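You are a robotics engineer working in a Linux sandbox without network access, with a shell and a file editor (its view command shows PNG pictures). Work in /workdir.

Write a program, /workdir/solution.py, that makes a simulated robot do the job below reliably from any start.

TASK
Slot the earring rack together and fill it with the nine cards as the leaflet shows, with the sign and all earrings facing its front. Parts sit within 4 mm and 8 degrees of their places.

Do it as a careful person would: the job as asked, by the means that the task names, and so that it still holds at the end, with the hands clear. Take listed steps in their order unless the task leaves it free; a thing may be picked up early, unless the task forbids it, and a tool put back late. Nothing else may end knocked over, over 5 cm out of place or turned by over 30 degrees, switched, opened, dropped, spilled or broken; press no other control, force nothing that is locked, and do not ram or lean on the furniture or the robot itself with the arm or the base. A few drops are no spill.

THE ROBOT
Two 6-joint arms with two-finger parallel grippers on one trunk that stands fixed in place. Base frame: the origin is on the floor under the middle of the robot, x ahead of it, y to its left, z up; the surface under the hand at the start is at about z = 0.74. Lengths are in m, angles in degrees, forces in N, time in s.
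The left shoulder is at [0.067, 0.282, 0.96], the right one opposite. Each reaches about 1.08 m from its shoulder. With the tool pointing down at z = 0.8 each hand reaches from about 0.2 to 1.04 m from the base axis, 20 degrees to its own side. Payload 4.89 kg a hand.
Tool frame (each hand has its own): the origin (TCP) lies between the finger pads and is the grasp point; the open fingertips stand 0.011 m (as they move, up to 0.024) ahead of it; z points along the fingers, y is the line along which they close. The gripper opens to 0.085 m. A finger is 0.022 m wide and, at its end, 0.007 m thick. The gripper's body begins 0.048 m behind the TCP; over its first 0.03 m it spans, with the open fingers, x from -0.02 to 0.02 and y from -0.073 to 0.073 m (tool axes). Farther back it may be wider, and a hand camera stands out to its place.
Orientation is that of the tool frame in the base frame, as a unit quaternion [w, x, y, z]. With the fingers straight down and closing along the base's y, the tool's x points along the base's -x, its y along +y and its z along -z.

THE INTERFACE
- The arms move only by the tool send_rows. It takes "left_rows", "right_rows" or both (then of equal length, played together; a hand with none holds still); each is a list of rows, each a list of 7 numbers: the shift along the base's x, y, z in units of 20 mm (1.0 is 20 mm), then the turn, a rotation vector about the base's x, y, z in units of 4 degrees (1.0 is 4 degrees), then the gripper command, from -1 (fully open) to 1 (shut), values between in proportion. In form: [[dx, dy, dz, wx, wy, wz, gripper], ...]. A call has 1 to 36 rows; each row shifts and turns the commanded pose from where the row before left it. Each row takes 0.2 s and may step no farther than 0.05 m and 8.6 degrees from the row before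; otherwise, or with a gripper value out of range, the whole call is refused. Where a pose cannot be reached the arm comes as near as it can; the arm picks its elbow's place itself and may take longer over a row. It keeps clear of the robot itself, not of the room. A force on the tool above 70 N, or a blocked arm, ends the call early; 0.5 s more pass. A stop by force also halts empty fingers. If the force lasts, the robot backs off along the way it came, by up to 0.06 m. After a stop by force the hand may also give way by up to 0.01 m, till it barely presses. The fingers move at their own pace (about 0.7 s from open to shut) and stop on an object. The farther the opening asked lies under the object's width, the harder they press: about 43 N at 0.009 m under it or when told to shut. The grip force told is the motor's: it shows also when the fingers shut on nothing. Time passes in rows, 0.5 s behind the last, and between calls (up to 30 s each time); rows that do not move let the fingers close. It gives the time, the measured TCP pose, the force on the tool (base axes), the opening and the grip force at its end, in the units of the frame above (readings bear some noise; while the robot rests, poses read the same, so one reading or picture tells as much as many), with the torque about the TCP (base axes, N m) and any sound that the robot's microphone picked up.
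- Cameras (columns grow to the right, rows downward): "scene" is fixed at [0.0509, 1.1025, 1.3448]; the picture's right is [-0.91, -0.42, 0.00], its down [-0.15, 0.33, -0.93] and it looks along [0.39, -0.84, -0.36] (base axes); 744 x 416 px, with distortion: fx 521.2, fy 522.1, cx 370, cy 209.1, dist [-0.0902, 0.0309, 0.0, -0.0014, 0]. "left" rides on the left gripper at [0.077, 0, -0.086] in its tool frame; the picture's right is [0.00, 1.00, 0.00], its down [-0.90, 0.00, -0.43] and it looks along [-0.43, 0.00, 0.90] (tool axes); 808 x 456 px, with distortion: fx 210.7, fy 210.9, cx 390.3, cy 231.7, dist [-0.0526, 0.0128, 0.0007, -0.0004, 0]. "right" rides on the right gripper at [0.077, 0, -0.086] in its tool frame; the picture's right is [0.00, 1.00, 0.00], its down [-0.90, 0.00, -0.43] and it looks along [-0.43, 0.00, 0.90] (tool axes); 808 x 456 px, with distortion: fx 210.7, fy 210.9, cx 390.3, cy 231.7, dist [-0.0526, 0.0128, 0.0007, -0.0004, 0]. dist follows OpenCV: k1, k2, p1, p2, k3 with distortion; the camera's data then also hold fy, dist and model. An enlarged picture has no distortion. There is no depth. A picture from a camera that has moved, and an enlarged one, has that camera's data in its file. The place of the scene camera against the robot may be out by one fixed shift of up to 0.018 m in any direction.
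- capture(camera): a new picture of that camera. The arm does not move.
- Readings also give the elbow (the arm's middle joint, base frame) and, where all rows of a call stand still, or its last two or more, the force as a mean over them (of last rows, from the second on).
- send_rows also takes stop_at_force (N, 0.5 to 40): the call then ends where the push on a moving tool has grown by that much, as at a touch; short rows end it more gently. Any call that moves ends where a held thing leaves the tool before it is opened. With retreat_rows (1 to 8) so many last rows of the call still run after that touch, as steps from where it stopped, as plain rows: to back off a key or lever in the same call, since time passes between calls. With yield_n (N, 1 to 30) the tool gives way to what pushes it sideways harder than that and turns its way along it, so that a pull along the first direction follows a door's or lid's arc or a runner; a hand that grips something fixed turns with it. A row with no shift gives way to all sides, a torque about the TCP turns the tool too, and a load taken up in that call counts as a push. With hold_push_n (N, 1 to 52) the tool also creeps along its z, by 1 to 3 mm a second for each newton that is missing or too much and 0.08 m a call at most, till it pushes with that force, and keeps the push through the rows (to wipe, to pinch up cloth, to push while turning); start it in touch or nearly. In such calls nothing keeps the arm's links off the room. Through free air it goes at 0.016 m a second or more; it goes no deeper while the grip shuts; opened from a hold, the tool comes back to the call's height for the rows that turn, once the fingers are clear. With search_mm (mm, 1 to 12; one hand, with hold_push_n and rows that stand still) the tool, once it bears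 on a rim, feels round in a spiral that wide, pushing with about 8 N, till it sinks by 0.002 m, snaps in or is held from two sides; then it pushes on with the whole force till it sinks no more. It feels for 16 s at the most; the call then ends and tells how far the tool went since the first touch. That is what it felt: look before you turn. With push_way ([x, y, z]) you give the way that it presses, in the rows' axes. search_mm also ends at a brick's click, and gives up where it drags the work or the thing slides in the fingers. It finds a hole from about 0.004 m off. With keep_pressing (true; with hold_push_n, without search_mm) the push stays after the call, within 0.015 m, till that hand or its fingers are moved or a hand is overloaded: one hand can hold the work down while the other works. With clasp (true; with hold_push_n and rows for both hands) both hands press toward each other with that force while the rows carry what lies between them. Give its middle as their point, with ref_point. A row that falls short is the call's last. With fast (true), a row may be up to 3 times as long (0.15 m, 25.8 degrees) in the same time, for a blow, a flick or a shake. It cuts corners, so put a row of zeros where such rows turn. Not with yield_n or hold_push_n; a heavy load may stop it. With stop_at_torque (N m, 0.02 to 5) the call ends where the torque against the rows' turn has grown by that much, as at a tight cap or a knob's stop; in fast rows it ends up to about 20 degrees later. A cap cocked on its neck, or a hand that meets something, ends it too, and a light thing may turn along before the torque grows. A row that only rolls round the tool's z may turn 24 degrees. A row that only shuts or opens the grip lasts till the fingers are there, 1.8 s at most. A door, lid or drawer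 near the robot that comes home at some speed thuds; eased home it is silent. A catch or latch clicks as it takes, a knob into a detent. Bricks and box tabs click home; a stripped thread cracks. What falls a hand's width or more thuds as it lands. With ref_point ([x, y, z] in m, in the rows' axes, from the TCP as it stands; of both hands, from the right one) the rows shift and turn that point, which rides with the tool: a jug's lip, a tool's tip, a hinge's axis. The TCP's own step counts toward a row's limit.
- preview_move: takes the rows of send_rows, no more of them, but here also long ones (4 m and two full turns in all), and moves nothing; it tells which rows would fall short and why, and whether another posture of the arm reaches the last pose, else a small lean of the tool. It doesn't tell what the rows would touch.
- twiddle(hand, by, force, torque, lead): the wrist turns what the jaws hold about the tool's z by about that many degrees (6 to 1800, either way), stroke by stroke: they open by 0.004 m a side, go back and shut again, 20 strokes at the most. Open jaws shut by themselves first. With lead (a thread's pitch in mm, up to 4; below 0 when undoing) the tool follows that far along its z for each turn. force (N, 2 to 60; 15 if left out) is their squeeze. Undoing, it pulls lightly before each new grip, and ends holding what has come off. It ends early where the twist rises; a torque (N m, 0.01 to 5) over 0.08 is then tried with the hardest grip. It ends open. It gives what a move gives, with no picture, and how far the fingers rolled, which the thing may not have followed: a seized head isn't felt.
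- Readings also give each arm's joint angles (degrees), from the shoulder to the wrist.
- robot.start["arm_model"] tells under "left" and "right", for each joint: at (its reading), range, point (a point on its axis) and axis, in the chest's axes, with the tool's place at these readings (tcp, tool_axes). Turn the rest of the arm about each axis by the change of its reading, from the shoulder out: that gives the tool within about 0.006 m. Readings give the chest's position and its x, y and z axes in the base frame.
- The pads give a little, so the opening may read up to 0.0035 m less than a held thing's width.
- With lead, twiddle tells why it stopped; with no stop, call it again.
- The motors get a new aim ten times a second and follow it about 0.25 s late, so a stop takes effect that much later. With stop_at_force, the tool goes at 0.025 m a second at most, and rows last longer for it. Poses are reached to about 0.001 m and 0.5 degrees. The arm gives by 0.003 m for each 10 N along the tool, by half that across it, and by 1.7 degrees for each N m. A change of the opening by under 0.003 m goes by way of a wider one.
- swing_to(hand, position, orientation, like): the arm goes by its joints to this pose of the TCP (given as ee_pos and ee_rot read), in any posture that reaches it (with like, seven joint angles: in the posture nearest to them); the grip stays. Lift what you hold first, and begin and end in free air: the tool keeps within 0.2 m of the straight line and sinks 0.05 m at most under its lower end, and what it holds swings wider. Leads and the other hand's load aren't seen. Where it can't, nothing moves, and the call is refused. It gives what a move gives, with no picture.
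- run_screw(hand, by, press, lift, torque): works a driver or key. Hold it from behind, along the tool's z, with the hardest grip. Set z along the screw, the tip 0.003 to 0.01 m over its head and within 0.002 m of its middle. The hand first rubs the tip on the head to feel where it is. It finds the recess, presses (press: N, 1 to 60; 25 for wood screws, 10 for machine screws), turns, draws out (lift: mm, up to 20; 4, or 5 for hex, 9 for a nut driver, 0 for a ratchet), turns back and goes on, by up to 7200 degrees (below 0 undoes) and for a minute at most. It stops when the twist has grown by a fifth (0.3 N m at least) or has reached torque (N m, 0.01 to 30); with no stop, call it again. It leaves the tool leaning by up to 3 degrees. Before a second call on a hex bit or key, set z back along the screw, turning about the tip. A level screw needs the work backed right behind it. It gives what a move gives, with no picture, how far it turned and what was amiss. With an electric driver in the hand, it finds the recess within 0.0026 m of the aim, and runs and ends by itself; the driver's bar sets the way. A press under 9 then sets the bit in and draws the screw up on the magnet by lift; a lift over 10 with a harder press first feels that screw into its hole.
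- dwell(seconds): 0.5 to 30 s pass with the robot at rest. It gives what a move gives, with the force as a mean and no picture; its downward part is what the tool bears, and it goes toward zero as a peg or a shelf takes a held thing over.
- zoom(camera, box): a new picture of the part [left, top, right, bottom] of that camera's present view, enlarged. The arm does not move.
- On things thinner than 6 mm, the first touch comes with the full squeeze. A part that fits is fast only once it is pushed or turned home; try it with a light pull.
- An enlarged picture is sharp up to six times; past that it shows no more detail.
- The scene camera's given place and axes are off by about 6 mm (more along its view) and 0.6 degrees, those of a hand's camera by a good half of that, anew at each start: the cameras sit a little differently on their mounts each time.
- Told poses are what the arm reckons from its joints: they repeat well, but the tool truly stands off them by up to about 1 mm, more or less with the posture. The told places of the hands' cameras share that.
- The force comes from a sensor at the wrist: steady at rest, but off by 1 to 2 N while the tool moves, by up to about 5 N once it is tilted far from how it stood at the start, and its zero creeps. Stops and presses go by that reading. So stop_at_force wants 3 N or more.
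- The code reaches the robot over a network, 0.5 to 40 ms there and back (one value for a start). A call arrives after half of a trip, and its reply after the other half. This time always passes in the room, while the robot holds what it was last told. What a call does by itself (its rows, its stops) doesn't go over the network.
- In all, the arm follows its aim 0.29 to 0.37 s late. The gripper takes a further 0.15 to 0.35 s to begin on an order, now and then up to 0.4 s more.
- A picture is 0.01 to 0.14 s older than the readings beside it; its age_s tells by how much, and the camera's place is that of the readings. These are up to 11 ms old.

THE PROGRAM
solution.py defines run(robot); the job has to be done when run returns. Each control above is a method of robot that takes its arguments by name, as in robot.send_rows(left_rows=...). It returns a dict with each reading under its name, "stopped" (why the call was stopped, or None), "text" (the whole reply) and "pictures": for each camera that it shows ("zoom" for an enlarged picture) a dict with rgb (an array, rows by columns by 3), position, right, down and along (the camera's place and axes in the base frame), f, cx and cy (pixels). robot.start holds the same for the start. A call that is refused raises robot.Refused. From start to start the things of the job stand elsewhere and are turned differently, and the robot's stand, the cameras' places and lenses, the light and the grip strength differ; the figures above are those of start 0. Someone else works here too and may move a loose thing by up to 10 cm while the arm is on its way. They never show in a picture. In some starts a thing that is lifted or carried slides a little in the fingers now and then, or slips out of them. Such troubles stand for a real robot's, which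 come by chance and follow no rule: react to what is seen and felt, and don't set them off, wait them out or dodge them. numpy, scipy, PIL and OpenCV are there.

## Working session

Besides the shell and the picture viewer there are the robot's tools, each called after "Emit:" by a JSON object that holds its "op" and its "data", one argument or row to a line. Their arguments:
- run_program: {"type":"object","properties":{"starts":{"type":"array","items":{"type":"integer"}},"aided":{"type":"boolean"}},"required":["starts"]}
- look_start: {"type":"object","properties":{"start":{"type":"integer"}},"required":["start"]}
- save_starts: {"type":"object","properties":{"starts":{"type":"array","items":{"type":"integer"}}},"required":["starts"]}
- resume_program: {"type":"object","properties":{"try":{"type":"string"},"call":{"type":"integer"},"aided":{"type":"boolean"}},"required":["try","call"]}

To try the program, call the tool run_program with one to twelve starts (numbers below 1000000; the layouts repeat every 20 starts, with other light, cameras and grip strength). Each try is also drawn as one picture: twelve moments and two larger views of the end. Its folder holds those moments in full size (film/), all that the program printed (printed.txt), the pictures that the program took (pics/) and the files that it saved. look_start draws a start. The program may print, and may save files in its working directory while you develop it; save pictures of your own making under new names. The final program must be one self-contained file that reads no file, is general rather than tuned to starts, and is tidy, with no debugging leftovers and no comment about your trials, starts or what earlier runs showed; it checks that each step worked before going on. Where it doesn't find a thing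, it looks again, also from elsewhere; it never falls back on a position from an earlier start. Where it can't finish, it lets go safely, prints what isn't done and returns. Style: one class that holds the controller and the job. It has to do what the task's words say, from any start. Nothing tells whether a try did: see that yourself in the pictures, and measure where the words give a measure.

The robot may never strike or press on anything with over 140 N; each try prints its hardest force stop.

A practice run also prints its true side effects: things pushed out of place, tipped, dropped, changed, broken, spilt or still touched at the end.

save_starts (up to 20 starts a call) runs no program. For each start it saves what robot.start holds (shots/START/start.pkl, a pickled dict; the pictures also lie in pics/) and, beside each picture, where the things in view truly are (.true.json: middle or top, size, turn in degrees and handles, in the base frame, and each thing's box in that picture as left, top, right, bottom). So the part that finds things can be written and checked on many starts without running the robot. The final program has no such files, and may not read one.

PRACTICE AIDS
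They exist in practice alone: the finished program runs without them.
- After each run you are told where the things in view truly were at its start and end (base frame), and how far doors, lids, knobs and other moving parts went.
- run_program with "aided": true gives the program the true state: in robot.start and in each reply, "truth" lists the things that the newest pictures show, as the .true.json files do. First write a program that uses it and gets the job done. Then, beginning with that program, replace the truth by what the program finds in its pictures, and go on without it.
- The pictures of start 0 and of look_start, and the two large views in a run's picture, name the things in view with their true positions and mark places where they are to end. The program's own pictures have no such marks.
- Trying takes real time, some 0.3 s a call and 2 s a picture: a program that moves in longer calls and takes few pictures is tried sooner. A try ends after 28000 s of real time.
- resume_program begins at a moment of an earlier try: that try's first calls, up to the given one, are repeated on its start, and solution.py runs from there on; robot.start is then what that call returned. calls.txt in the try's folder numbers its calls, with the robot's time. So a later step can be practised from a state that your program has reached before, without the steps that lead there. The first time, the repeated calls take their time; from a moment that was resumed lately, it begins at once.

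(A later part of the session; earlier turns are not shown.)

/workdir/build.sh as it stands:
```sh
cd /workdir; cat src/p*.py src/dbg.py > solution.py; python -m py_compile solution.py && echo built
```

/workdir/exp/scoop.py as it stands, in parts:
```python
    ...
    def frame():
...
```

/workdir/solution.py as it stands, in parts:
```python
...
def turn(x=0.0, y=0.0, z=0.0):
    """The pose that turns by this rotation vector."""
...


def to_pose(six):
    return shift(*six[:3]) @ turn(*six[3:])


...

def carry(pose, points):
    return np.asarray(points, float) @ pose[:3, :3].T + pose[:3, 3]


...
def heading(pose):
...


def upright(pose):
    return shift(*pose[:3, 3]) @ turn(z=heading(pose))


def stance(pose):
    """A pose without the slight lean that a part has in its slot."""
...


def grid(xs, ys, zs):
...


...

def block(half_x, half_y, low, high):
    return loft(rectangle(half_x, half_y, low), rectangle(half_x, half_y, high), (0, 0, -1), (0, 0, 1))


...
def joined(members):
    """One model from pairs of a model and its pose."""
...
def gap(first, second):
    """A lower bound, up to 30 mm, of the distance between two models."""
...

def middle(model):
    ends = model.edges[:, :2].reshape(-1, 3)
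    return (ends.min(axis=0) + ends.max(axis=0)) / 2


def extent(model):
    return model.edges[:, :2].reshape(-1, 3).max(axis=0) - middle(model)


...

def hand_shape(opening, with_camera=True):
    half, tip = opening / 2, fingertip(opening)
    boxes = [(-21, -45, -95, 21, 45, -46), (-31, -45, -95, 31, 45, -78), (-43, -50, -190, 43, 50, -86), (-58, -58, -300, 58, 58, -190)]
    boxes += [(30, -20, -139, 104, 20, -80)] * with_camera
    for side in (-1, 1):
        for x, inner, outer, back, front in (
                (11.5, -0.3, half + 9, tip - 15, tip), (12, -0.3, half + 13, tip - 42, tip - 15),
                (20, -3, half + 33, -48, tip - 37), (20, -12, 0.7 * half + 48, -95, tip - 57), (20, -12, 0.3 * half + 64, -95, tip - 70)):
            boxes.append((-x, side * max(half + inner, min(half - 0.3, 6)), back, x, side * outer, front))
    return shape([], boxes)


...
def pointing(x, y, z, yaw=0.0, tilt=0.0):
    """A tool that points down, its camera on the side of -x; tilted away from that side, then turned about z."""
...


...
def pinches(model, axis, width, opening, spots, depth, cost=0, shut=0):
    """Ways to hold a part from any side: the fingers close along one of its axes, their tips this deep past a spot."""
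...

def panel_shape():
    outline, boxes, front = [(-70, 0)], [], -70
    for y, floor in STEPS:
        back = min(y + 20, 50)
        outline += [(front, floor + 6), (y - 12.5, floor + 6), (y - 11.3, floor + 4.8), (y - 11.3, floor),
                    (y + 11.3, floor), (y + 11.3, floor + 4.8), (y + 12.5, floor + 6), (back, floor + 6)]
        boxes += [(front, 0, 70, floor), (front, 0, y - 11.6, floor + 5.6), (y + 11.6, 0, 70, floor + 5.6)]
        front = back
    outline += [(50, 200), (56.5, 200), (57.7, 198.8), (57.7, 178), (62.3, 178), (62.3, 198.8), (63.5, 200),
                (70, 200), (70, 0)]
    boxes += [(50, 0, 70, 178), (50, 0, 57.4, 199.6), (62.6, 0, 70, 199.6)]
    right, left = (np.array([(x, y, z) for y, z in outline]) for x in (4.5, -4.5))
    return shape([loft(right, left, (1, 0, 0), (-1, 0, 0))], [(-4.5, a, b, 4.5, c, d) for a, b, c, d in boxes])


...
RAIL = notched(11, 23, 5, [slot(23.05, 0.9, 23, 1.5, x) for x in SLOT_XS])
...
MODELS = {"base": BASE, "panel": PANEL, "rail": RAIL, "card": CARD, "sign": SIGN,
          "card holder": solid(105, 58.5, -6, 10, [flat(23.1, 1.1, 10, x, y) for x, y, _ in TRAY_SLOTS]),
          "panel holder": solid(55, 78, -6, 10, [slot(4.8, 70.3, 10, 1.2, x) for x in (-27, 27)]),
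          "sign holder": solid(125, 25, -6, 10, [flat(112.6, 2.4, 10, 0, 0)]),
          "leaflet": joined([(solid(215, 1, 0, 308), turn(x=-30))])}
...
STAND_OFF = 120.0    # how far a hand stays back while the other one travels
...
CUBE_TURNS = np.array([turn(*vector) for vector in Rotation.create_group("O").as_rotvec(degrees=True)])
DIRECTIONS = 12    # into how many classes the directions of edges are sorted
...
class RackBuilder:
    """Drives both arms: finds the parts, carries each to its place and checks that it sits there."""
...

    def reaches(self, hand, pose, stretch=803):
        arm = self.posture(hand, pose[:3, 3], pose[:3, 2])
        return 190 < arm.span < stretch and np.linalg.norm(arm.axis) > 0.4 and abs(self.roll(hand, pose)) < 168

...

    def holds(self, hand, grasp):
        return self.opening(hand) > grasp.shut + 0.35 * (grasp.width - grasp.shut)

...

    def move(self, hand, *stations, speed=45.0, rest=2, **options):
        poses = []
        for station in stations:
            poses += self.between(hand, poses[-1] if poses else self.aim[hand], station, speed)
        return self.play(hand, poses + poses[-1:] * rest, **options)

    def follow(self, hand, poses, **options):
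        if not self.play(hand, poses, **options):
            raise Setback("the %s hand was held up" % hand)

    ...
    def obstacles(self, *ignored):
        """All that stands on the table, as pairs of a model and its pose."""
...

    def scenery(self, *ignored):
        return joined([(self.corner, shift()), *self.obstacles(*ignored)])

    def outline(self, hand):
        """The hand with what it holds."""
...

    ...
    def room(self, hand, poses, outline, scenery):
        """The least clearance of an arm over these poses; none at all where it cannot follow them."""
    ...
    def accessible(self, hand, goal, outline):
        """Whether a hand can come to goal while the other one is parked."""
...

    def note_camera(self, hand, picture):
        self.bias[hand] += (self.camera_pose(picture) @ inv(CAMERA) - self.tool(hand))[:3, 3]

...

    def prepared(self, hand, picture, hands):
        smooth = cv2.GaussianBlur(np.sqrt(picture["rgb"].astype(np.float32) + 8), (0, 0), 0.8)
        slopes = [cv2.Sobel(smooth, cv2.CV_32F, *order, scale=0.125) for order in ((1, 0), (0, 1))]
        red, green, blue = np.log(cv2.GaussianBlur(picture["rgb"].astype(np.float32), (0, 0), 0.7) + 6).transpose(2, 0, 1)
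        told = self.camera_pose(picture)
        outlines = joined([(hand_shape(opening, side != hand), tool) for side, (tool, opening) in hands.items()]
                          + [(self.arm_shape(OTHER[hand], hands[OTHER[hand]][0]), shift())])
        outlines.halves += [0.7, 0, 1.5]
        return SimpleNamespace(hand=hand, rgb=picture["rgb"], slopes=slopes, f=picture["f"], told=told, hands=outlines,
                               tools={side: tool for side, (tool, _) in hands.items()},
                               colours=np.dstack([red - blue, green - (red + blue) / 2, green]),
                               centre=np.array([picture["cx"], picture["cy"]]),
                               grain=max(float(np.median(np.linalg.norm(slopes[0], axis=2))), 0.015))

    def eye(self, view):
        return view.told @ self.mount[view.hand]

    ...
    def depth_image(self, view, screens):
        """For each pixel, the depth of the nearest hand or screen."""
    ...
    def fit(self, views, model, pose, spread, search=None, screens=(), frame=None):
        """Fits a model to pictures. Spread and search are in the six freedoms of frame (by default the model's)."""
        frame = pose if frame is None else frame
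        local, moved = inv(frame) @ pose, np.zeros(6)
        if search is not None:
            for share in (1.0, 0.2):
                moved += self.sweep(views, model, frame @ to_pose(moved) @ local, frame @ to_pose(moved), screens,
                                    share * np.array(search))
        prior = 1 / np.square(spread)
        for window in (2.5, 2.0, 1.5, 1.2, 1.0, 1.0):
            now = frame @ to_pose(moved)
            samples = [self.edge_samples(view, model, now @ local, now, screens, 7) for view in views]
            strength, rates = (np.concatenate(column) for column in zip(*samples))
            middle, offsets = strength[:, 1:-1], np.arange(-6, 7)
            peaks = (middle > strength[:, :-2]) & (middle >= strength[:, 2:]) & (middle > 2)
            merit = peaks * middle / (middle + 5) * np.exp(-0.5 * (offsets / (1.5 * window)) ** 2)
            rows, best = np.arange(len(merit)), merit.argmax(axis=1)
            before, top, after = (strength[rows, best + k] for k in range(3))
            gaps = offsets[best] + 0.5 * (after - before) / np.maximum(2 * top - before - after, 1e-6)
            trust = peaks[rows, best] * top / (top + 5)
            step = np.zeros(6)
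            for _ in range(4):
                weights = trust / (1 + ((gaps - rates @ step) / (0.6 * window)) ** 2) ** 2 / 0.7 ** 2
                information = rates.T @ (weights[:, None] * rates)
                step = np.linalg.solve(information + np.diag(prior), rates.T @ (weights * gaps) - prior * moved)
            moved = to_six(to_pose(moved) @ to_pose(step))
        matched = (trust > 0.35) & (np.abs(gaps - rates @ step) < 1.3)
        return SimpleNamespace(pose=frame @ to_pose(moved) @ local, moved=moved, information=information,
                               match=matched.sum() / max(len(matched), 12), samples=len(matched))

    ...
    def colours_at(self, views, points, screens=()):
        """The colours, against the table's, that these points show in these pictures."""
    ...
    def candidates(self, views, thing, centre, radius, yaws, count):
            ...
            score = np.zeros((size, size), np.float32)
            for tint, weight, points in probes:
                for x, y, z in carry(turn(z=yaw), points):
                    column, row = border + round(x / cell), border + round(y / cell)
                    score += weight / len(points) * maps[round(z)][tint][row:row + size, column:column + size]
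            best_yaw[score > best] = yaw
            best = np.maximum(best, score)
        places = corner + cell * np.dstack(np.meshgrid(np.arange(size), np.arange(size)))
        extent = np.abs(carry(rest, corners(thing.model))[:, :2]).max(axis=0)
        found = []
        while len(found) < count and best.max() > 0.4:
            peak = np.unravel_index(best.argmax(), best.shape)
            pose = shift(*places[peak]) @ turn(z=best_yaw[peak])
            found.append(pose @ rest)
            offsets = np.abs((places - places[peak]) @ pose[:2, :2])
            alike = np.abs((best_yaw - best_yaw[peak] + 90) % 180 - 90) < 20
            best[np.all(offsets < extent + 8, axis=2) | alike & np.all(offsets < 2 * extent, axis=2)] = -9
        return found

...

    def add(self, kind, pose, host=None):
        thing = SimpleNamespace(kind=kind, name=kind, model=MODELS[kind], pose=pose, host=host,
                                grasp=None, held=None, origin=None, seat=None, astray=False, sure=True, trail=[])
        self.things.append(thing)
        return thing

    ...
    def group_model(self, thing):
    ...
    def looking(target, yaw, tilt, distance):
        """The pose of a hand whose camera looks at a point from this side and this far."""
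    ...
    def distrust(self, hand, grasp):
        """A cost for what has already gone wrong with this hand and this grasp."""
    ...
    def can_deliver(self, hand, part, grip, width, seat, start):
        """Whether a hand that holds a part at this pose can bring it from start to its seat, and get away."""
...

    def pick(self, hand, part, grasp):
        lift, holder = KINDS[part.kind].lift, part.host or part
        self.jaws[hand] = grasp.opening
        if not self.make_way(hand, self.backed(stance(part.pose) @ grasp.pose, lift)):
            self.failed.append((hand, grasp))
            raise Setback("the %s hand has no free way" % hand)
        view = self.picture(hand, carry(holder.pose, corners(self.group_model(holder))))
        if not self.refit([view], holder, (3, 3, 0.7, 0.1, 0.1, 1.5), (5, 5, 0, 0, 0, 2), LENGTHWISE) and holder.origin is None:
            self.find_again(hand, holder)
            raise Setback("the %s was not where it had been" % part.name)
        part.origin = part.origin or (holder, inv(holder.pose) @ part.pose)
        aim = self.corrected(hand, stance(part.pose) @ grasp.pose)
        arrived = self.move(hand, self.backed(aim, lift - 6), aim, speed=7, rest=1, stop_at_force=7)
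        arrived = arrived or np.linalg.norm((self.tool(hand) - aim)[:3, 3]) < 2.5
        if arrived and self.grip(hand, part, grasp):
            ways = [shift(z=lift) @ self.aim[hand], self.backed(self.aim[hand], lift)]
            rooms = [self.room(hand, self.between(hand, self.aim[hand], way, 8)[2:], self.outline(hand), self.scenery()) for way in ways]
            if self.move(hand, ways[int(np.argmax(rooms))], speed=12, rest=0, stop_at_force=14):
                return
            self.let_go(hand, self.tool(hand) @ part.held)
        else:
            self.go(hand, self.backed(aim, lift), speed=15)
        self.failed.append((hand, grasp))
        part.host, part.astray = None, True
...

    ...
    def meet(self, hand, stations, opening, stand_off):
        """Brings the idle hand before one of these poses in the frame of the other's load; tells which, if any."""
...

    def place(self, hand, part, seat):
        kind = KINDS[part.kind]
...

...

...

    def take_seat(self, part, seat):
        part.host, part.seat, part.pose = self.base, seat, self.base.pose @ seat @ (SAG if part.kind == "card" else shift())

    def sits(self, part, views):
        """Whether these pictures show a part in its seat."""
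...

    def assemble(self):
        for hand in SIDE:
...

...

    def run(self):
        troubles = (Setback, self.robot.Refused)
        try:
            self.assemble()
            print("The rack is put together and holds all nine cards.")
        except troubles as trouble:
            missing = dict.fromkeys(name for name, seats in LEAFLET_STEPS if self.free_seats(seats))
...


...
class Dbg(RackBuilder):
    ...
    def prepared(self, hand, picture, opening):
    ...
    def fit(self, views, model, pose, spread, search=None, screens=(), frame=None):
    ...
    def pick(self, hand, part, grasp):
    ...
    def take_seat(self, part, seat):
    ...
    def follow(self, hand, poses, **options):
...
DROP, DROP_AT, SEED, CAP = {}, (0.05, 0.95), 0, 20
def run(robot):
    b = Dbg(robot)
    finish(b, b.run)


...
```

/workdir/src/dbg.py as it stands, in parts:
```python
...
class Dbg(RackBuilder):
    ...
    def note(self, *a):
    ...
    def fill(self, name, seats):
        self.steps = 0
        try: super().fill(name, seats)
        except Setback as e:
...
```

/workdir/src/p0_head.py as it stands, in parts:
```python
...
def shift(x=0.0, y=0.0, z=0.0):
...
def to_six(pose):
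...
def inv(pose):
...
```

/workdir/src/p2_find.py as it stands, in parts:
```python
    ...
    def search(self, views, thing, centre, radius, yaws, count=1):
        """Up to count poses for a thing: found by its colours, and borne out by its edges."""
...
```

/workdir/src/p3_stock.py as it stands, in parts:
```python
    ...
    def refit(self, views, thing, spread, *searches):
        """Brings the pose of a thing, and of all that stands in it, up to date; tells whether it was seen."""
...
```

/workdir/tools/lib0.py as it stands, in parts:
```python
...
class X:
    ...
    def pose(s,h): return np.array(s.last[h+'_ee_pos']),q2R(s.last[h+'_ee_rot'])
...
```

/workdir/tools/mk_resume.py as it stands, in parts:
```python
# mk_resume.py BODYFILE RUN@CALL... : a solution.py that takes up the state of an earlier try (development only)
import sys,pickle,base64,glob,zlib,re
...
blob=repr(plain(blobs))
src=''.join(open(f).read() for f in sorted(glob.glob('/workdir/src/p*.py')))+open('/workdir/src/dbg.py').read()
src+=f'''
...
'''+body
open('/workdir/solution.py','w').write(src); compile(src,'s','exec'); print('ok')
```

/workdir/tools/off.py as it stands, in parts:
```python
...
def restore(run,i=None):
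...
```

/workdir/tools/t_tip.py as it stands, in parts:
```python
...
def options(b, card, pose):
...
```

```bash
cd /workdir/tools && cat > t_len.py <<'E'
from off import *
k,n=map(int,sys.argv[1:3])
runs=sorted(glob.glob('/workdir/runs/026_*')+glob.glob('/workdir/runs/018_*'))[k::n]
import collections
res=collections.defaultdict(list)
for r in runs:
    run=r.split('/')[-1]; L=open(r+'/log.txt').read().split('\n')
    for i,l in enumerate(L):
        m=re.search(r'PICK rail \[(.*?)\]',l)
        if not m: continue
        m2=next((m2 for l2 in L[i+1:i+25] if (m2:=re.search(r'fit refit v \[(\d+)\] m([\d.]+)',l2))),None)
        if not m2 or float(m2[2])<0.4: continue
        b,v=restore(run,int(m2[1])); pos=np.array(m[1].split(),float)
        t=min(b.things,key=lambda t:np.linalg.norm(t.pose[:3,3]-pos)); p0=t.pose.copy(); sp=(3,3,.7,.1,.1,1.5)
        b.refit([v],t,sp,(5,5,0,0,0,2)); ref=t.pose.copy(); out=[]
        for name,LW in (('a',(36,0,0,0,0,0)),('b',(36,4,0,0,0,0))):
            row=[]
            for d in (0,12,-12,28,-28):
                t.pose=p0@shift(d); ok=b.refit([v],t,sp,(5,5,0,0,0,2),LW); e=to_six(inv(ref)@t.pose)[0]
                row.append(f'{e:5.1f}' if ok else '  no '); res[name,abs(d)].append('no' if not ok else 'ok' if abs(e)<2 else 'bad')
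            out.append(' '.join(row))
        print(run,m2[1],m2[2],' | '.join(out),flush=True)
print({k:dict(collections.Counter(v)) for k,v in res.items()})
E
(timeout 570 python3 t_len.py 0 2 > /tmp/l0 2>&1 & timeout 570 python3 t_len.py 1 2 > /tmp/l1 2>&1; wait); cat /tmp/l0 /tmp/l1
```

```text
018_start20 31 0.68   0.0  16.2  -0.0   no   -0.0 |   0.0  -0.0  -0.0   0.0  -0.0
018_start20 37 0.63   0.0   9.6  -9.4   0.2   no  |   0.0   0.0  -9.4   0.1   no 
018_start20 45 0.65   0.0   1.7  -0.0  27.0  -0.3 |   0.0   0.0   1.2   0.1   no 
018_start20 52 0.74   0.0   0.0  -0.0   no   -0.1 |   0.0   0.0  -0.0   0.1  -0.1
018_start22 31 0.79   0.0   0.0  -0.0   0.0  -0.0 |   0.0   0.0  -0.0   no   -0.0
018_start22 36 0.80   0.0  -0.0  -0.0   0.0  -0.1 |   0.0   0.0  -0.0   0.0  -0.0
018_start22 43 0.65   0.0   0.2  -0.0   0.6  -0.1 |   0.0   0.3 -16.1   0.5  -0.1
018_start24 31 0.68  -0.0  -0.0  -0.0   0.0  -0.0 |   0.0  -0.0  -0.0   0.0  -0.0
018_start24 36 0.79  -0.0   1.5  -0.0   0.0  -0.0 |  -0.0   1.4  -0.0   1.5  -0.0
018_start24 41 0.79  -0.0   0.0  -0.0   0.0  -0.0 |  -0.0   0.0  -0.0   0.0  -0.0
018_start26 75 0.84   0.0  -0.0  -0.0   0.0  -0.0 |   0.0   0.0  -0.0   0.0  -0.0
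018_start26 80 0.72   0.0   0.0  -0.0   0.0  -0.0 |   0.0   0.0   0.0   no   -0.0
018_start26 87 0.77   0.0   0.0  -0.1   0.1  -0.6 |   0.0   0.0  -0.1   0.1  -0.6
018_start28 31 0.67   0.0   0.0  -0.0   0.0  -0.0 |   0.0   0.0  -0.0   no   -0.0
018_start28 38 0.67   0.1   0.1   0.1   0.1   0.0 |   0.0   0.0  -0.0   0.1  -0.0
018_start28 43 0.51   0.0   0.0  -0.0   0.1  -0.1 |   0.0   0.0  -0.0   0.1  -0.1
018_start30 35 0.74   0.0   0.0  -0.0   no   -0.0 |   0.0   0.0  -0.0   0.0  -0.0
018_start30 40 0.84  -0.0   0.0  -0.0   0.0  -0.0 |  -0.0   0.0  -0.0   0.0  -0.0
018_start30 46 0.84  -0.0   0.0  -0.0  49.0  -0.0 |  -0.0   0.0  -0.0   0.0  -0.0
018_start30 51 0.56   0.0   0.1   0.0   0.1  -0.0 |  -0.0  -0.0  -0.1   no   -0.1
026_start100 39 0.79   0.0   0.0  -0.0   0.0  -0.0 |   0.0   0.0  -0.0  16.2  -0.0
026_start100 44 0.82   0.0   0.0  -0.0   0.0  -0.0 |   0.0   0.0  -0.0   0.0  -0.0
026_start100 49 0.71   0.0   0.0  -0.0   0.1  -0.1 |   0.0   0.0  -0.0   0.1  -0.1
026_start102 31 0.76   0.0   0.0 -14.7   0.0  -0.0 |   0.0   0.0  -0.0   0.0  -0.0
026_start102 36 0.78   0.0   0.0  -0.0   0.0  -0.0 |   0.0   0.0  -0.0   no   -0.0
026_start102 41 0.75   0.0   0.1  -0.1   0.5 -23.5 |   0.0   0.2  -0.1   0.5 -23.5
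026_start112 31 0.82   0.0  -0.0  -0.1   0.0  -0.1 |   0.0   0.0  -0.0   0.1   no 
026_start112 36 0.66   0.0   0.0  -0.0   0.0  -0.1 |   0.0   1.4  -0.0   1.5  -0.1
026_start112 41 0.73   0.0   0.0  -0.0   0.1  -0.2 |   0.0   0.0  -0.0   0.1  -0.2
026_start114 31 0.86   0.0   0.0  -0.0   0.0  -0.0 |   0.0  14.8  -0.0   0.0  -0.0
026_start114 36 0.83   0.0   0.0  -0.0   0.0  -0.0 |   0.0   0.0  -0.0   0.0  -0.0
026_start114 41 0.69   0.0   0.0  -0.0   0.1  -0.0 |  -0.0   0.0  -0.0   0.1  -0.0
026_start116 31 0.86   0.0   0.0  -0.0   0.0  -0.0 |   0.0   0.0  -0.0   0.0  -0.0
026_start116 36 0.82  -0.0  -1.3  -1.3  -1.3  -1.3 |  -0.0  -1.3  -1.3   no   -1.3
026_start116 41 0.83   0.0   0.0 -14.6   0.0  -0.1 |   0.0   0.0  -0.0  24.8  -0.0
026_start118 31 0.47  14.4  14.4  14.4  14.4 -48.0 |  14.4  14.4  14.4  14.4 -48.0
026_start118 63 0.81   0.0  -0.0  -0.0   0.0  -0.1 |   0.0   0.0  -0.0   0.0  -0.0
026_start118 68 0.62  -0.0  -0.0  -0.1   0.0  -0.6 |  -0.0  -0.0  -0.1   0.0  -0.5
{('a', 0): {'ok': 37, 'bad': 1}, ('a', 12): {'bad': 7, 'ok': 69}, ('a', 28): {'no': 4, 'ok': 67, 'bad': 5}, ('b', 0): {'ok': 37, 'bad': 1}, ('b', 12): {'ok': 71, 'bad': 5}, ('b', 28): {'ok': 62, 'no': 9, 'bad': 5}}
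018_start21 33 0.86   0.0   0.0  -0.0   0.0  -0.0 |   0.0   0.0  -0.0   0.0  -0.0
018_start21 38 0.88  -0.0   0.0  -0.0   0.0  -0.0 |  -0.0   0.0  -0.0   no   -0.0
018_start21 43 0.88   0.0   0.0  -0.1   0.0  -0.5 |   0.0   0.0  -0.0  24.8  -0.5
018_start23 31 0.68  -0.0   0.0  -0.0   no   -0.0 |  -0.0  -0.0  -0.0   0.0  -0.0
018_start23 36 0.74   0.0   0.0  -0.0   no   -0.0 |   0.0   0.0  -0.0   0.0  -0.0
018_start23 41 0.77   0.0   0.0  -0.0   0.1  -0.5 |   0.0   0.0  -0.0   0.1  -0.6
018_start25 31 0.87  -0.0   0.0  -0.0   0.0  -0.0 |  -0.0   0.0  -0.0  23.3  -0.0
018_start25 36 0.76   0.0   0.1  -1.3   0.2  -1.4 |   0.0   0.1  -1.0   0.2  -1.4
018_start25 41 0.81  -0.0   0.0  -0.0   0.1  -0.5 |  -0.0   0.0  -0.0  23.2  -0.5
018_start27 31 0.79   0.0   0.0  -0.0   0.0  -0.0 |   0.0   0.0  -0.0   no   -0.0
018_start27 36 0.70  -0.0   0.0  -0.0   no   -0.0 |  -0.0   0.0  -0.0   0.0  -0.0
018_start27 41 0.65   0.0   0.0  -0.0   0.1  -0.1 |   0.0   0.0  -0.0   0.1  -0.1
018_start29 31 0.83  -0.0   0.0  -0.0   0.0  -0.0 |  -0.0   0.0  -0.0   0.0  -0.0
018_start29 36 0.74   0.0   0.0  -0.0   0.0  -0.0 |   0.0   0.0  -0.0   0.0  -0.0
018_start29 41 0.86   0.0  15.6 -14.7   0.1  -0.1 |   0.0   0.0  -0.0   0.0  -0.1
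018_start31 33 0.88   0.0   0.0  -0.0   0.0  -0.0 |   0.0   0.0  -0.0   no   -0.0
018_start31 38 0.84   0.0   0.0  -0.0   no   -0.0 |   0.0   0.0  -0.0   0.0  -0.0
026_start101 31 0.79   0.0   0.0  -0.0   0.0  -0.0 |   0.0   0.0  -0.0   0.0  -0.0
026_start101 36 0.79   0.0   0.0  -0.0   0.0  -0.0 |   0.0   0.0  -0.0   no   -0.0
026_start101 41 0.77   0.0   0.0  -0.1   0.0  -0.1 |   0.0   0.0  -0.0   0.0  -0.1
026_start103 31 0.70   0.0   1.3   0.1   1.6  -0.0 |   0.0   1.5  -0.0   9.9  -0.0
026_start103 36 0.75   0.0   0.1  -1.0   3.3  -1.4 |   0.0   0.1  -1.0   3.5  -1.4
026_start103 41 0.81   0.0   0.0  -0.0   0.0  -0.0 |   0.0   0.0  -0.0   0.0  -0.0
026_start113 31 0.88   0.0   0.0  -0.0   0.0  -0.0 |   0.0   1.4  -0.0   0.0  -0.0
026_start113 36 0.90  -0.0   0.0  -0.0   0.0  -0.0 |  -0.0   0.0  -0.0   1.5  -0.0
026_start113 41 0.87  -0.0   0.0  -0.0   0.0 -28.9 |  -0.0   0.0 -15.1   0.0  -0.0
026_start115 33 0.83   0.0   0.0  -0.0   0.0  -0.0 |   0.0   0.0  -0.0   no   -0.0
026_start115 38 0.74   0.0   0.0  -0.0   0.0  -0.0 |   0.0   0.0  -0.0   0.0  -0.0
026_start115 43 0.76  -0.0   0.0  -0.0   no   -0.1 |  -0.0   0.0  -0.0   0.1  -0.1
026_start117 31 0.78   0.0   0.0  -0.0   0.0  -0.0 |   0.0   0.0  -0.0   0.0  -0.0
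026_start117 36 0.79   0.0   0.0  -0.0   0.0  -0.0 |   0.0   0.0  -0.0   0.0  -0.0
026_start117 42 0.80   0.0   0.0  -0.0   1.5  -0.0 |   0.0   0.0  -0.0   0.0  -0.0
026_start117 47 0.74  -0.0   0.0  -0.0   no   -0.0 |  -0.0   0.0  -0.0   no   -0.0
026_start117 53 0.77   0.0   0.0  -0.0   no   -0.0 |   0.0   0.0  -0.0   0.1  -0.0
026_start119 31 0.73   0.0   0.0  -0.0   0.0  -0.0 |   0.0   0.0  -0.0   no   -0.0
026_start119 38 0.73   0.0   0.0  -0.0   0.0  -0.0 |   0.0   0.0  -0.0   0.0 -14.9
026_start119 43 0.80   0.0   0.0  -0.0   0.1  -0.1 |   0.0   0.0  -0.0  23.4  -0.1
{('a', 0): {'ok': 37}, ('a', 12): {'ok': 72, 'bad': 2}, ('a', 28): {'ok': 65, 'no': 7, 'bad': 2}, ('b', 0): {'ok': 37}, ('b', 12): {'ok': 73, 'bad': 1}, ('b', 28): {'ok': 60, 'no': 7, 'bad': 7}}
```

```bash
cd /workdir && cat > final.sh <<'E'
python3 - <<'P'
import glob,re
s=''.join(open(f).read().rstrip('\n')+'\n'+('\n\n' if 'p0' in f or 'p4' in f else '\n') for f in sorted(glob.glob('/workdir/src/p*.py')))
s=re.sub(r'(?m)^ *self\.note\(.*\n','',s)
s+='def run(robot):\n    RackBuilder(robot).run()\n'
compile(s,'solution.py','exec'); open('/workdir/solution.py','w').write(s); print('final', s.count('\n'), 'lines')
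P
E
sh final.sh; python3 -m pyflakes solution.py 2>&1 | head; awk '{ if (length>125) n++; if (length>140) m++ } END {print n, m}' solution.py
python3 - <<'E'
import ast,re
s=open('/workdir/solution.py').read(); t=ast.parse(s)
names=[n.name for n in ast.walk(t) if isinstance(n,ast.FunctionDef)]+[x.id for n in t.body if isinstance(n,ast.Assign) for x in n.targets]
print('unused:',[n for n in names if len(re.findall(r'\b'+n+r'\b',s))<2])
print('no doc:',[n.name for n in ast.walk(t) if isinstance(n,ast.FunctionDef) and not ast.get_docstring(n)])
top={n.name for n in t.body if isinstance(n,ast.FunctionDef)}
for f in ast.walk(t):
    if isinstance(f,ast.FunctionDef):
        loc={n.id for n in ast.walk(f) if isinstance(n,ast.Name) and isinstance(n.ctx,ast.Store)}|{a.arg for a in f.args.args}
        used={n.id for n in ast.walk(f) if isinstance(n,ast.Name) and isinstance(n.ctx,ast.Load)}
        if loc&top: print('shadow',f.name,loc&top)
        if loc-used-{'_','self'}: print('unused local',f.name,loc-used-{'_','self'})
E
awk 'length>125 {print NR": "length}' solution.py | tr '\n' ' '
```

```text
final 1707 lines
python3.13: No module named pyflakes
53 9
178: 135 183: 138 207: 131 222: 129 291: 141 292: 141 303: 127 308: 137 309: 145 550: 127 576: 127 579: 129 732: 129 830: 128 833: 138 836: 137 862: 131 869: 130 871: 143 879: 133 891: 126 902: 146 918: 137 920: 127 923: 146 941: 136 943: 128 944: 134 1067: 134 1079: 136 1088: 137 1117: 126 1176: 131 1197: 128 1202: 126 1234: 136 1250: 130 1273: 128 1282: 137 1371: 134 1385: 132 1397: 136 1400: 146 1441: 135 1453: 149 1460: 130 1474: 127 1478: 141 1487: 135 1534: 129 1570: 127 1594: 132 1636: 131 Traceback (most recent call last):
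  File "<stdin>", line 3, in <module>
AttributeError: 'Tuple' object has no attribute 'id'
```

```bash
cd /workdir && cat > tools/lint.py <<'E'
import ast,re
s=open('/workdir/solution.py').read(); t=ast.parse(s)
names=[n.name for n in ast.walk(t) if isinstance(n,ast.FunctionDef)]+[x.id for n in t.body if isinstance(n,ast.Assign) for x in n.targets if isinstance(x,ast.Name)]
print('unused:',[n for n in names if len(re.findall(r'\b'+n+r'\b',s))<2])
print('no doc:',[n.name for n in ast.walk(t) if isinstance(n,ast.FunctionDef) and not ast.get_docstring(n)])
top={n.name for n in t.body if isinstance(n,ast.FunctionDef)}
for f in ast.walk(t):
    if isinstance(f,ast.FunctionDef):
        loc={n.id for n in ast.walk(f) if isinstance(n,ast.Name) and isinstance(n.ctx,ast.Store)}|{a.arg for a in f.args.args}
        used={n.id for n in ast.walk(f) if isinstance(n,ast.Name) and isinstance(n.ctx,ast.Load)}
        if loc&top: print('shadow',f.name,loc&top)
        if loc-used-{'_','self'}: print('unused local',f.name,loc-used-{'_','self'})
print('long:',sum(len(l)>130 for l in s.split('\n')))
E
python3 tools/lint.py; grep -n -H "" src/p*.py | awk -F: '{l=$0; sub(/^[^:]*:[^:]*:/,"",l); if (length(l)>130 && l !~ /self.note\(/) print $1":"$2":"l}' | sed 's/^src\///' | cut -c1-200
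```

```text
unused: ['__init__']
no doc: ['shift', 'to_pose', 'to_six', 'inv', 'carry', 'unit', 'heading', 'upright', 'grid', 'rectangle', 'block', 'solid', 'corners', 'middle', 'extent', 'hand_shape', 'panel_shape', 'run', '__init__', 'opening', 'reaches', 'holds', 'move', 'follow', 'go', 'set_jaws', 'scenery', 'travel', 'parking', 'park', 'camera_pose', 'note_camera', 'prepared', 'eye', 'add', 'group_model', 'shift_group', 'pick', 'withdrawn', 'place', 'take_seat', 'free_seats', 'assemble', 'run', 'at', 'base_at', 'residuals', 'roomy', 'above']
shadow fit {'middle'}
shadow candidates {'extent'}
long: 33
p0_head.py:178:    boxes = [(-21, -45, -95, 21, 45, -46), (-31, -45, -95, 31, 45, -78), (-43, -50, -190, 43, 50, -86), (-58, -58, -300, 58, 58, -190)]
p0_head.py:183:                (20, -3, half + 33, -48, tip - 37), (20, -12, 0.7 * half + 48, -95, tip - 57), (20, -12, 0.3 * half + 64, -95, tip - 70)):
p0_head.py:207:    return [SimpleNamespace(cost=cost + more, pose=pointing(*spot, yaw, tilt) @ shift(z=-24), width=width, opening=opening, shut=0)
p0_head.py:291:PUSHERS = [(abs(aside) + abs(back) / 2 + {0: 10, 90: 0}.get(yaw % 180, 30), on_tiptoe(turn(x=aside) @ turn(y=back) @ pointing(0, 0, 0, yaw)))
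p0_head.py:292:           for yaw in range(0, 360, 45) for aside in (0, 15, -15, 30, -30) for back in (0, 18, 36, -18) if yaw % 90 == 0 or not aside + back]
p0_head.py:308:        pinches=pinches(RAIL, "y", 22, 38, grid((-50, 50), [0], [11.5]), 3) + pinches(RAIL, "z", 23, 38, grid((-50, 50), [0], [11.5]), 3)
p0_head.py:309:        + pinches(RAIL, "y", 22, 38, grid((-95, 0, 95), [0], [11.5]), 3, 4) + pinches(RAIL, "z", 23, 38, grid((-95, 0, 95), [0], [11.5]), 3, 4)),
p2_find.py:53:                warp = np.array([[view.f, 0, view.centre[0]], [0, view.f, view.centre[1]], [0, 0, 1]]) @ (inv(self.eye(view)) @ plane)[:3]
p2_find.py:56:                total += ahead * np.float32([cv2.warpPerspective(layer, warp, ahead.shape, flags=cv2.INTER_LINEAR | cv2.WARP_INVERSE_MAP)
p2_find.py:82:        fits = [self.fit(views, self.group_model(thing), pose, (6, 6, 0.3, 0.05, 0.05, 3), (9, 9, 0, 0, 0, 5), frame=upright(pose))
p2_find.py:91:        edges = cv2.Canny(*(np.int16(np.clip(30 * slope / view.grain, -20000, 20000)) for slope in view.slopes), 120, 220, L2gradient=True) > 0
p2_find.py:99:        edges &= np.isinf(depth) | (depth < self.depth_image(view, [screen for screen in screens if screen[0] is MODELS["leaflet"]]))
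p2_find.py:122:            layer[:, :count] = np.rint(np.arctan2(dy - y[:, :count] * dz, dx - x[:, :count] * dz) * (DIRECTIONS / np.pi)).astype(int) % DIRECTIONS
p2_find.py:138:            chunk[:, :3, :3] = Rotation.from_euler("ZX", leans, degrees=True).as_matrix() @ lot.choice(CUBE_TURNS, len(chunk))[:, :3, :3]
p2_find.py:143:        for slack, kept, tries in ((10, count, 1), (8, 8000, 16), (6, 3000, 30), (4.5, 1000, 60), (3.5, 400, 80), (2.5, 200, 120), (2, 100, 150)):
p2_find.py:161:        """Of the ways to turn a part over within its outline, the fit that its edges, its colours and its former pose bear out best."""
p2_find.py:164:        fits = [self.fit(views, part.model, turned, (1, 1, 1, 2, 2, 2), None, self.obstacles(part), pose @ pivot) for turned in turns]
p3_stock.py:118:        """Finds a part that has gone astray: back in its holder, in a seat, or in wider and wider circles round where it was lost."""
p3_stock.py:130:            finds += [((fit.match > 0.55) * (score + fit.match * fit.samples / (fit.samples + 30)), fit, views) for score, fit in found]
p3_stock.py:140:        part.host = holder if holder is not part and np.linalg.norm((part.pose - holder.pose @ home)[:3, 3]) < 12 and part.sure else None
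p3_stock.py:229:            plain.append(np.median(self.colours_at([view], carry(card.pose, grid(range(-18, 19, 3), [-1], (52, 55, 58)))), axis=0))
p4_job.py:48:            strains = (self.strain(hand, shift(z=kind.lift) @ pose @ grasp.pose) for pose in (stance(part.pose), self.base.pose @ seat))
p4_job.py:96:            rooms = [self.room(hand, self.between(hand, self.aim[hand], way, 8)[2:], self.outline(hand), self.scenery()) for way in ways]
p4_job.py:186:        """Straight pushes towards free table and away from where a part has lain, the best first: where each starts, and its step."""
p4_job.py:200:                    start = shift(*centre[:2], height) @ turn(z=bearing) @ shift((points @ way).min() - 15 + nearer, aside) @ pusher
p4_job.py:212:            if gap(joined([(shut, pose) for pose in descent]), lying) < 1.5 or gap(joined([(shut, pose) for pose in path]), lying) > -1:
p4_job.py:215:                if self.room(hand, path + [shift(z=45) @ pose for pose in path], shut, scenery) > 2.5 and self.accessible(hand, descent[0], shut):
p4_job.py:257:        order = sorted(np.argsort(costs)[:1500], key=lambda k: costs[k] + self.strain(hand, tools[k]) + self.strain(other, seconds[k]))
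p4_job.py:269:        stations = [(abs(slant) / 15, inv(part.held) @ shift(*centre) @ turn(x=-90 * side + slant) @ self.looking(np.zeros(3), yaw, -19, 210 + size))
p4_job.py:295:            k = self.meet(hand, [(grasp.cost + self.distrust(other, grasp), grasp.pose) for grasp in options], options[0].opening, STAND_OFF)
p4_job.py:304:        fit = self.fit_warily([view], part.model, tool @ part.held, (1, 2, 1, 1, 0.5, 1), (None, (3, 5, 0, 0, 0, 3)), self.obstacles(),
p4_job.py:415:        fit = self.fit_warily(views, part.model, part.pose, (1, 1, 3, 2, 2, 0.5), (None, (0, 0, 14, 6, 6, 0)), self.obstacles(part),
p4_job.py:458:            if self.distrust(hand, part.grasp) < 25 and self.can_deliver(hand, part, grip, part.grasp.width, seat, self.aim[hand]):
```

```bash
cd /workdir && cat > /tmp/tidy.py <<'E'
import re
F={k:open(f'src/{k}.py').read() for k in ('p0_head','p1_motion','p2_find','p3_stock','p4_job')}
def sub(a,b):
    ks=[k for k in F if a in F[k]]; assert len(ks)==1 and F[ks[0]].count(a)==1,(a,ks); F[ks[0]]=F[ks[0]].replace(a,b)
def wrap(a,b,indent):
    sub(a+' '+b, a+'\n'+' '*indent+b)
def doc(head,text):
    ind=len(head)-len(head.lstrip())+4
    sub('\n'+head+'\n','\n'+head+'\n'+' '*ind+'"""'+text+'"""\n')
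wrap('(-31, -45, -95, 31, 45, -78),','(-43, -50, -190',13)
wrap('(20, -12, 0.7 * half + 48, -95, tip - 57),','(20, -12, 0.3',16)
wrap('pose=pointing(*spot, yaw, tilt) @ shift(z=-24),','width=width',28)
wrap('.get(yaw % 180, 30),','on_tiptoe',12)
wrap('for back in (0, 18, 36, -18)','if yaw % 90',11)
sub('''        pinches=pinches(RAIL, "y", 22, 38, grid((-50, 50), [0], [11.5]), 3) + pinches(RAIL, "z", 23, 38, grid((-50, 50), [0], [11.5]), 3)
        + pinches(RAIL, "y", 22, 38, grid((-95, 0, 95), [0], [11.5]), 3, 4) + pinches(RAIL, "z", 23, 38, grid((-95, 0, 95), [0], [11.5]), 3, 4)),
''','''        pinches=[grasp for cost, xs in ((0, (-50, 50)), (4, (-95, 0, 95))) for axis, width in (("y", 22), ("z", 23))
                 for grasp in pinches(RAIL, axis, width, 38, grid(xs, [0], [11.5]), 3, cost)]),
''')
sub('''                warp = np.array([[view.f, 0, view.centre[0]], [0, view.f, view.centre[1]], [0, 0, 1]]) @ (inv(self.eye(view)) @ plane)[:3]
''','''                lens = np.array([[view.f, 0, view.centre[0]], [0, view.f, view.centre[1]], [0, 0, 1]])
                warp = lens @ (inv(self.eye(view)) @ plane)[:3]
''')
sub('''                total += ahead * np.float32([cv2.warpPerspective(layer, warp, ahead.shape, flags=cv2.INTER_LINEAR | cv2.WARP_INVERSE_MAP)
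                                             for layer in layers])
''','''                flags = cv2.INTER_LINEAR | cv2.WARP_INVERSE_MAP
                total += ahead * np.float32([cv2.warpPerspective(layer, warp, ahead.shape, flags=flags) for layer in layers])
''')
sub('''        fits = [self.fit(views, self.group_model(thing), pose, (6''','''        model = self.group_model(thing)
        fits = [self.fit(views, model, pose, (6''')
sub('''        edges = cv2.Canny(*(np.int16(np.clip(30 * slope / view.grain, -20000, 20000)) for slope in view.slopes), 120, 220, L2gradient=True) > 0
''','''        slopes = [np.int16(np.clip(30 * slope / view.grain, -20000, 20000)) for slope in view.slopes]
        edges = cv2.Canny(*slopes, 120, 220, L2gradient=True) > 0
''')
sub('''        edges &= np.isinf(depth) | (depth < self.depth_image(view, [screen for screen in screens if screen[0] is MODELS["leaflet"]]))
''','''        leaflet = [screen for screen in screens if screen[0] is MODELS["leaflet"]]
        edges &= np.isinf(depth) | (depth < self.depth_image(view, leaflet))
''')
sub('''            layer[:, :count] = np.rint(np.arctan2(dy - y[:, :count] * dz, dx - x[:, :count] * dz) * (DIRECTIONS / np.pi)).astype(int) % DIRECTIONS
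''','''            angles = np.arctan2(dy - y[:, :count] * dz, dx - x[:, :count] * dz)
            layer[:, :count] = np.rint(angles * (DIRECTIONS / np.pi)).astype(int) % DIRECTIONS
''')
sub('''            chunk[:, :3, :3] = Rotation.from_euler("ZX", leans, degrees=True).as_matrix() @ lot.choice(CUBE_TURNS, len(chunk))[:, :3, :3]
''','''            sides = lot.choice(CUBE_TURNS, len(chunk))[:, :3, :3]
            chunk[:, :3, :3] = Rotation.from_euler("ZX", leans, degrees=True).as_matrix() @ sides
''')
wrap('(4.5, 1000, 60),','(3.5, 400',35)
sub('"""Of the ways to turn a part over within its outline, the fit that its edges, its colours and its former pose bear out best."""',
    '"""Of the ways to turn a part over within its outline, the one that edges, colours and its former pose bear out best."""')
wrap('self.obstacles(part), pose @ pivot)','for turned in turns]',16)
sub('"""Finds a part that has gone astray: back in its holder, in a seat, or in wider and wider circles round where it was lost."""',
    '"""Finds a part that has gone astray: in its holder, in a seat, or in wider and wider circles round where it was lost."""')
wrap('(fit.samples + 30)), fit, views)','for score, fit in found]',22)
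sub('''        part.host = holder if holder is not part and np.linalg.norm((part.pose - holder.pose @ home)[:3, 3]) < 12 and part.sure else None
''','''        at_home = holder is not part and np.linalg.norm((part.pose - holder.pose @ home)[:3, 3]) < 12
        part.host = holder if at_home and part.sure else None
''')
sub('''            plain.append(np.median(self.colours_at([view], carry(card.pose, grid(range(-18, 19, 3), [-1], (52, 55, 58)))), axis=0))
''','''            top = self.colours_at([view], carry(card.pose, grid(range(-18, 19, 3), [-1], (52, 55, 58))))
            plain.append(np.median(top, axis=0))
''')
wrap('@ pose @ grasp.pose)','for pose in (stance(part.pose), self.base.pose @ seat))',23)
wrap('self.outline(hand), self.scenery())','for way in ways]',21)
sub('"""Straight pushes towards free table and away from where a part has lain, the best first: where each starts, and its step."""',
    '"""Free, straight pushes towards open table and away from where a part has lain, the best first: start and step."""')
sub('''                    start = shift(*centre[:2], height) @ turn(z=bearing) @ shift((points @ way).min() - 15 + nearer, aside) @ pusher
''','''                    behind = shift((points @ way).min() - 15 + nearer, aside)
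                    start = shift(*centre[:2], height) @ turn(z=bearing) @ behind @ pusher
''')
sub('''            if gap(joined([(shut, pose) for pose in descent]), lying) < 1.5 or gap(joined([(shut, pose) for pose in path]), lying) > -1:
''','''            coming, pushing = (gap(joined([(shut, pose) for pose in poses]), lying) for poses in (descent, path))
            if coming < 1.5 or pushing > -1:
''')
sub('''                if self.room(hand, path + [shift(z=45) @ pose for pose in path], shut, scenery) > 2.5 and self.accessible(hand, descent[0], shut):
''','''                if (self.room(hand, path + [shift(z=45) @ pose for pose in path], shut, scenery) > 2.5
                        and self.accessible(hand, descent[0], shut)):
''')
wrap('order = sorted(np.argsort(costs)[:1500],','key=lambda k',23)
wrap('@ turn(x=-90 * side + slant)','@ self.looking(np.zeros(3)',21)
sub('''            k = self.meet(hand, [(grasp.cost + self.distrust(other, grasp), grasp.pose) for grasp in options], options[0].opening, STAND_OFF)
''','''            stations = [(grasp.cost + self.distrust(other, grasp), grasp.pose) for grasp in options]
            k = self.meet(hand, stations, options[0].opening, STAND_OFF)
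''')
sub('''(None, (3, 5, 0, 0, 0, 3)), self.obstacles(),
                              tool @''','''(None, (3, 5, 0, 0, 0, 3)),
                              self.obstacles(), tool @''')
sub('''(None, (0, 0, 14, 6, 6, 0)), self.obstacles(part),
                              part.pose @''','''(None, (0, 0, 14, 6, 6, 0)),
                              self.obstacles(part), part.pose @''')
sub('''            if self.distrust(hand, part.grasp) < 25 and self.can_deliver(hand, part, grip, part.grasp.width, seat, self.aim[hand]):
''','''            if (self.distrust(hand, part.grasp) < 25
                    and self.can_deliver(hand, part, grip, part.grasp.width, seat, self.aim[hand])):
''')
# names that hid helpers
sub('''            middle, offsets = strength[:, 1:-1], np.arange(-6, 7)
            peaks = (middle > strength[:, :-2]) & (middle >= strength[:, 2:]) & (middle > 2)
            merit = peaks * middle / (middle + 5)''','''            inner, offsets = strength[:, 1:-1], np.arange(-6, 7)
            peaks = (inner > strength[:, :-2]) & (inner >= strength[:, 2:]) & (inner > 2)
            merit = peaks * inner / (inner + 5)''')
sub('        extent = np.abs(carry(rest,','        half = np.abs(carry(rest,')
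sub('offsets < extent + 8','offsets < half + 8'); sub('offsets < 2 * extent','offsets < 2 * half')
for head,text in [
 ('def to_pose(six):','The pose for a shift followed by a rotation vector.'),
 ('def carry(pose, points):',"Points of a pose's own frame, in the frame that the pose is given in."),
 ('def upright(pose):','A pose with nothing left of its turn but its heading.'),
 ('def block(half_x, half_y, low, high):','Edges of an upright box.'),
 ('def middle(model):',"The middle of the box round a model's edges."),
 ('def extent(model):',"Half the size of the box round a model's edges."),
 ('def hand_shape(opening, with_camera=True):','Boxes round a gripper, in its tool frame.'),
 ('def panel_shape():','A stepped side panel, with three notches for the rails and one for the sign.'),
 ('    def reaches(self, hand, pose, stretch=803):','Whether the arm gets to this pose, away from the limits of its length and its wrist.'),
 ('    def holds(self, hand, grasp):','Whether the fingers are still kept apart by what they have shut on.'),
 ('    def move(self, hand, *stations, speed=45.0, rest=2, **options):','Moves straight from station to station (speed in mm a row); tells whether it went all the way.'),
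 ('    def follow(self, hand, poses, **options):','Like play, for a way on which nothing should stop the hand.'),
 ('    def scenery(self, *ignored):','One model of the table, the walls and all that stands there.'),
 ('    def note_camera(self, hand, picture):',"Learns by how much a hand's told pose differs from the one that its camera's told pose implies."),
 ('    def prepared(self, hand, picture, hands):',"A view: a picture with its slopes, its colours, its camera's pose and the hands that may hide things in it."),
 ('    def eye(self, view):',"The calibrated pose of a view's camera."),
 ('    def add(self, kind, pose, host=None):','Enters a thing in the list. It is astray while its pose is unknown, and sure when it is known which way round it is.'),
 ('    def pick(self, hand, part, grasp):','Looks at a part from close by, takes hold of it and lifts it clear.'),
 ('    def place(self, hand, part, seat):','Lines the held part up over its seat by sight, feels it in, lets it go and checks that it sits.'),
 ('    def take_seat(self, part, seat):','Enters a part as sitting in this seat.'),
 ('    def assemble(self):',"Takes the leaflet's steps in their order, and makes good what the last look shows to be amiss."),
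 ('    def run(self):','Does the job, says how it went, and ends with both hands empty and clear.'),
 ]: doc(head,text)
s=F['p4_job']; s=s.replace('''        troubles = (Setback, self.robot.Refused)
''','').replace('except troubles as trouble','except Exception as trouble'); F['p4_job']=s
for k in F: open(f'src/{k}.py','w').write(F[k])
E
python3 /tmp/tidy.py && sh final.sh && python3 tools/lint.py | grep -v "no doc"; tail -42 solution.py; grep -n -i -E "trial|start [0-9]|earlier run|debug|pickle|open\(|truth" solution.py | cut -c1-140
```

```text
final 1753 lines
unused: ['__init__']
long: 0
            self.go(hand, self.parking(hand))
        self.take_stock()
        for _ in range(3):
            for name, seats in LEAFLET_STEPS:
                while self.free_seats(seats):
                    self.fill(name, self.free_seats(seats))
            if self.inspect():
                return
        raise Setback("not all parts sit as they should")

    def set_down(self, hand):
        """Lowers what a hand holds onto free table, and lets it go."""
        part, pose = self.load[hand], self.aim[hand]
        foot = np.r_[carry(pose @ part.held, middle(part.model))[:2], carry(pose, corners(self.outline(hand)))[:, 2].min()]
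        places = grid(range(360, 761, 40), range(-320, 321, 40), [TABLE + 20])
        for place in places[np.argsort(-self.openness(part, places))[:30]]:
            goal = shift(*(place - foot)) @ pose
            if self.room(hand, [goal], self.outline(hand), self.scenery()) > 10 and self.make_way(hand, goal):
                self.move(hand, shift(z=-25) @ goal, speed=5, stop_at_force=4)
                return self.let_go(hand, self.tool(hand) @ part.held)
        raise Setback("there is no room to set the %s down" % part.name)

    def run(self):
        """Does the job, says how it went, and ends with both hands empty and clear."""
        try:
            self.assemble()
            print("The rack is put together and holds all nine cards.")
        except Exception as trouble:
            missing = dict.fromkeys(name for name, seats in LEAFLET_STEPS if self.free_seats(seats))
            print("Not finished: %s. Not in place: %s." % (trouble, ", ".join(missing)))
        for hand in SIDE:
            try:
                self.aim[hand] = self.tool(hand)
                if self.load[hand] is not None:
                    self.set_down(hand)
                self.park(hand)
            except Exception as trouble:
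                print("The %s hand is not clear: %s." % (hand, trouble))


def run(robot):
    RackBuilder(robot).run()
573:            trials = ([shift(*(share * step)) @ poses[-1] for share in (0.5, 1)] for step in steps)
574:            way = next((way for way in trials if self.reaches(hand, way[1], stretch)
743:        trials = np.array(list(itertools.product(np.linspace(-1, 1, {1: 61, 2: 41}.get(len(free), 25)), repeat=len(free))))
744:        scores = np.zeros(len(trials))
757:                places = np.clip(np.rint(rates[chunk:chunk + 200] @ trials.T).astype(int) + span, 0, 2 * span)
760:        best[free] = trials[np.argmax(scores * (1 - 0.01 * np.sum(trials ** 2, axis=1)))] * ranges
955:            trials = (poses[:kept, None] @ steps).reshape(-1, 4, 4)
956:            trials[:, 2, 3] = np.maximum(trials[:, 2, 3], TABLE - 2 + np.abs(trials[:, 2, :3]) @ half)
957:            scores = sum(self.likeness(clue, model, trials, slack) for clue in clues).reshape(-1, tries) / len(views)
959:            poses, scores = trials[order * tries + scores.argmax(axis=1)[order]], scores.max(axis=1)[order]
```

```bash
cd /workdir && python3 - <<'E'
p='src/dbg.py'; s=open(p).read()
s=s.replace("    steps = 0\n","""    def assemble(self):
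        try: super().assemble()
        except Exception:
            self.note(_tb.format_exc()); raise
    steps = 0
""",1); open(p,'w').write(s)
E
sh build.sh; ls runs/026_start102/film | tr '\n' ' '; ls runs/026_start102/pics | tail -3; cd tools; timeout 200 python3 t_rest.py 0 1 8_start29@192 5_start2@790 5_start0@434; timeout 300 python3 t_hunt2.py 0 1 8_start29@192 2>&1 | tail -3 | cut -c1-200
```

```text
built
00_0s.png 01_40s.png 02_79s.png 03_128s.png 04_182s.png 05_239s.png 06_349s.png 07_438s.png 08_616s.png 09_855s.png 10_952s.png 11_1109s.png 443_zoom.png
445_zoom.json
445_zoom.png
5_start0@434 [678. 257. 753.] up-0.94 pinch w32 z-0.94 0
5_start2@790 [678. 140. 745.] up1.00 tip 0
8_start29@192 [711. 349. 786.] up0.54 push h49 len33 lean18 6
8_start29@192 black r 75 in s0.40 m0.83 n207 [711. 349. 785.] err2 was 3
```

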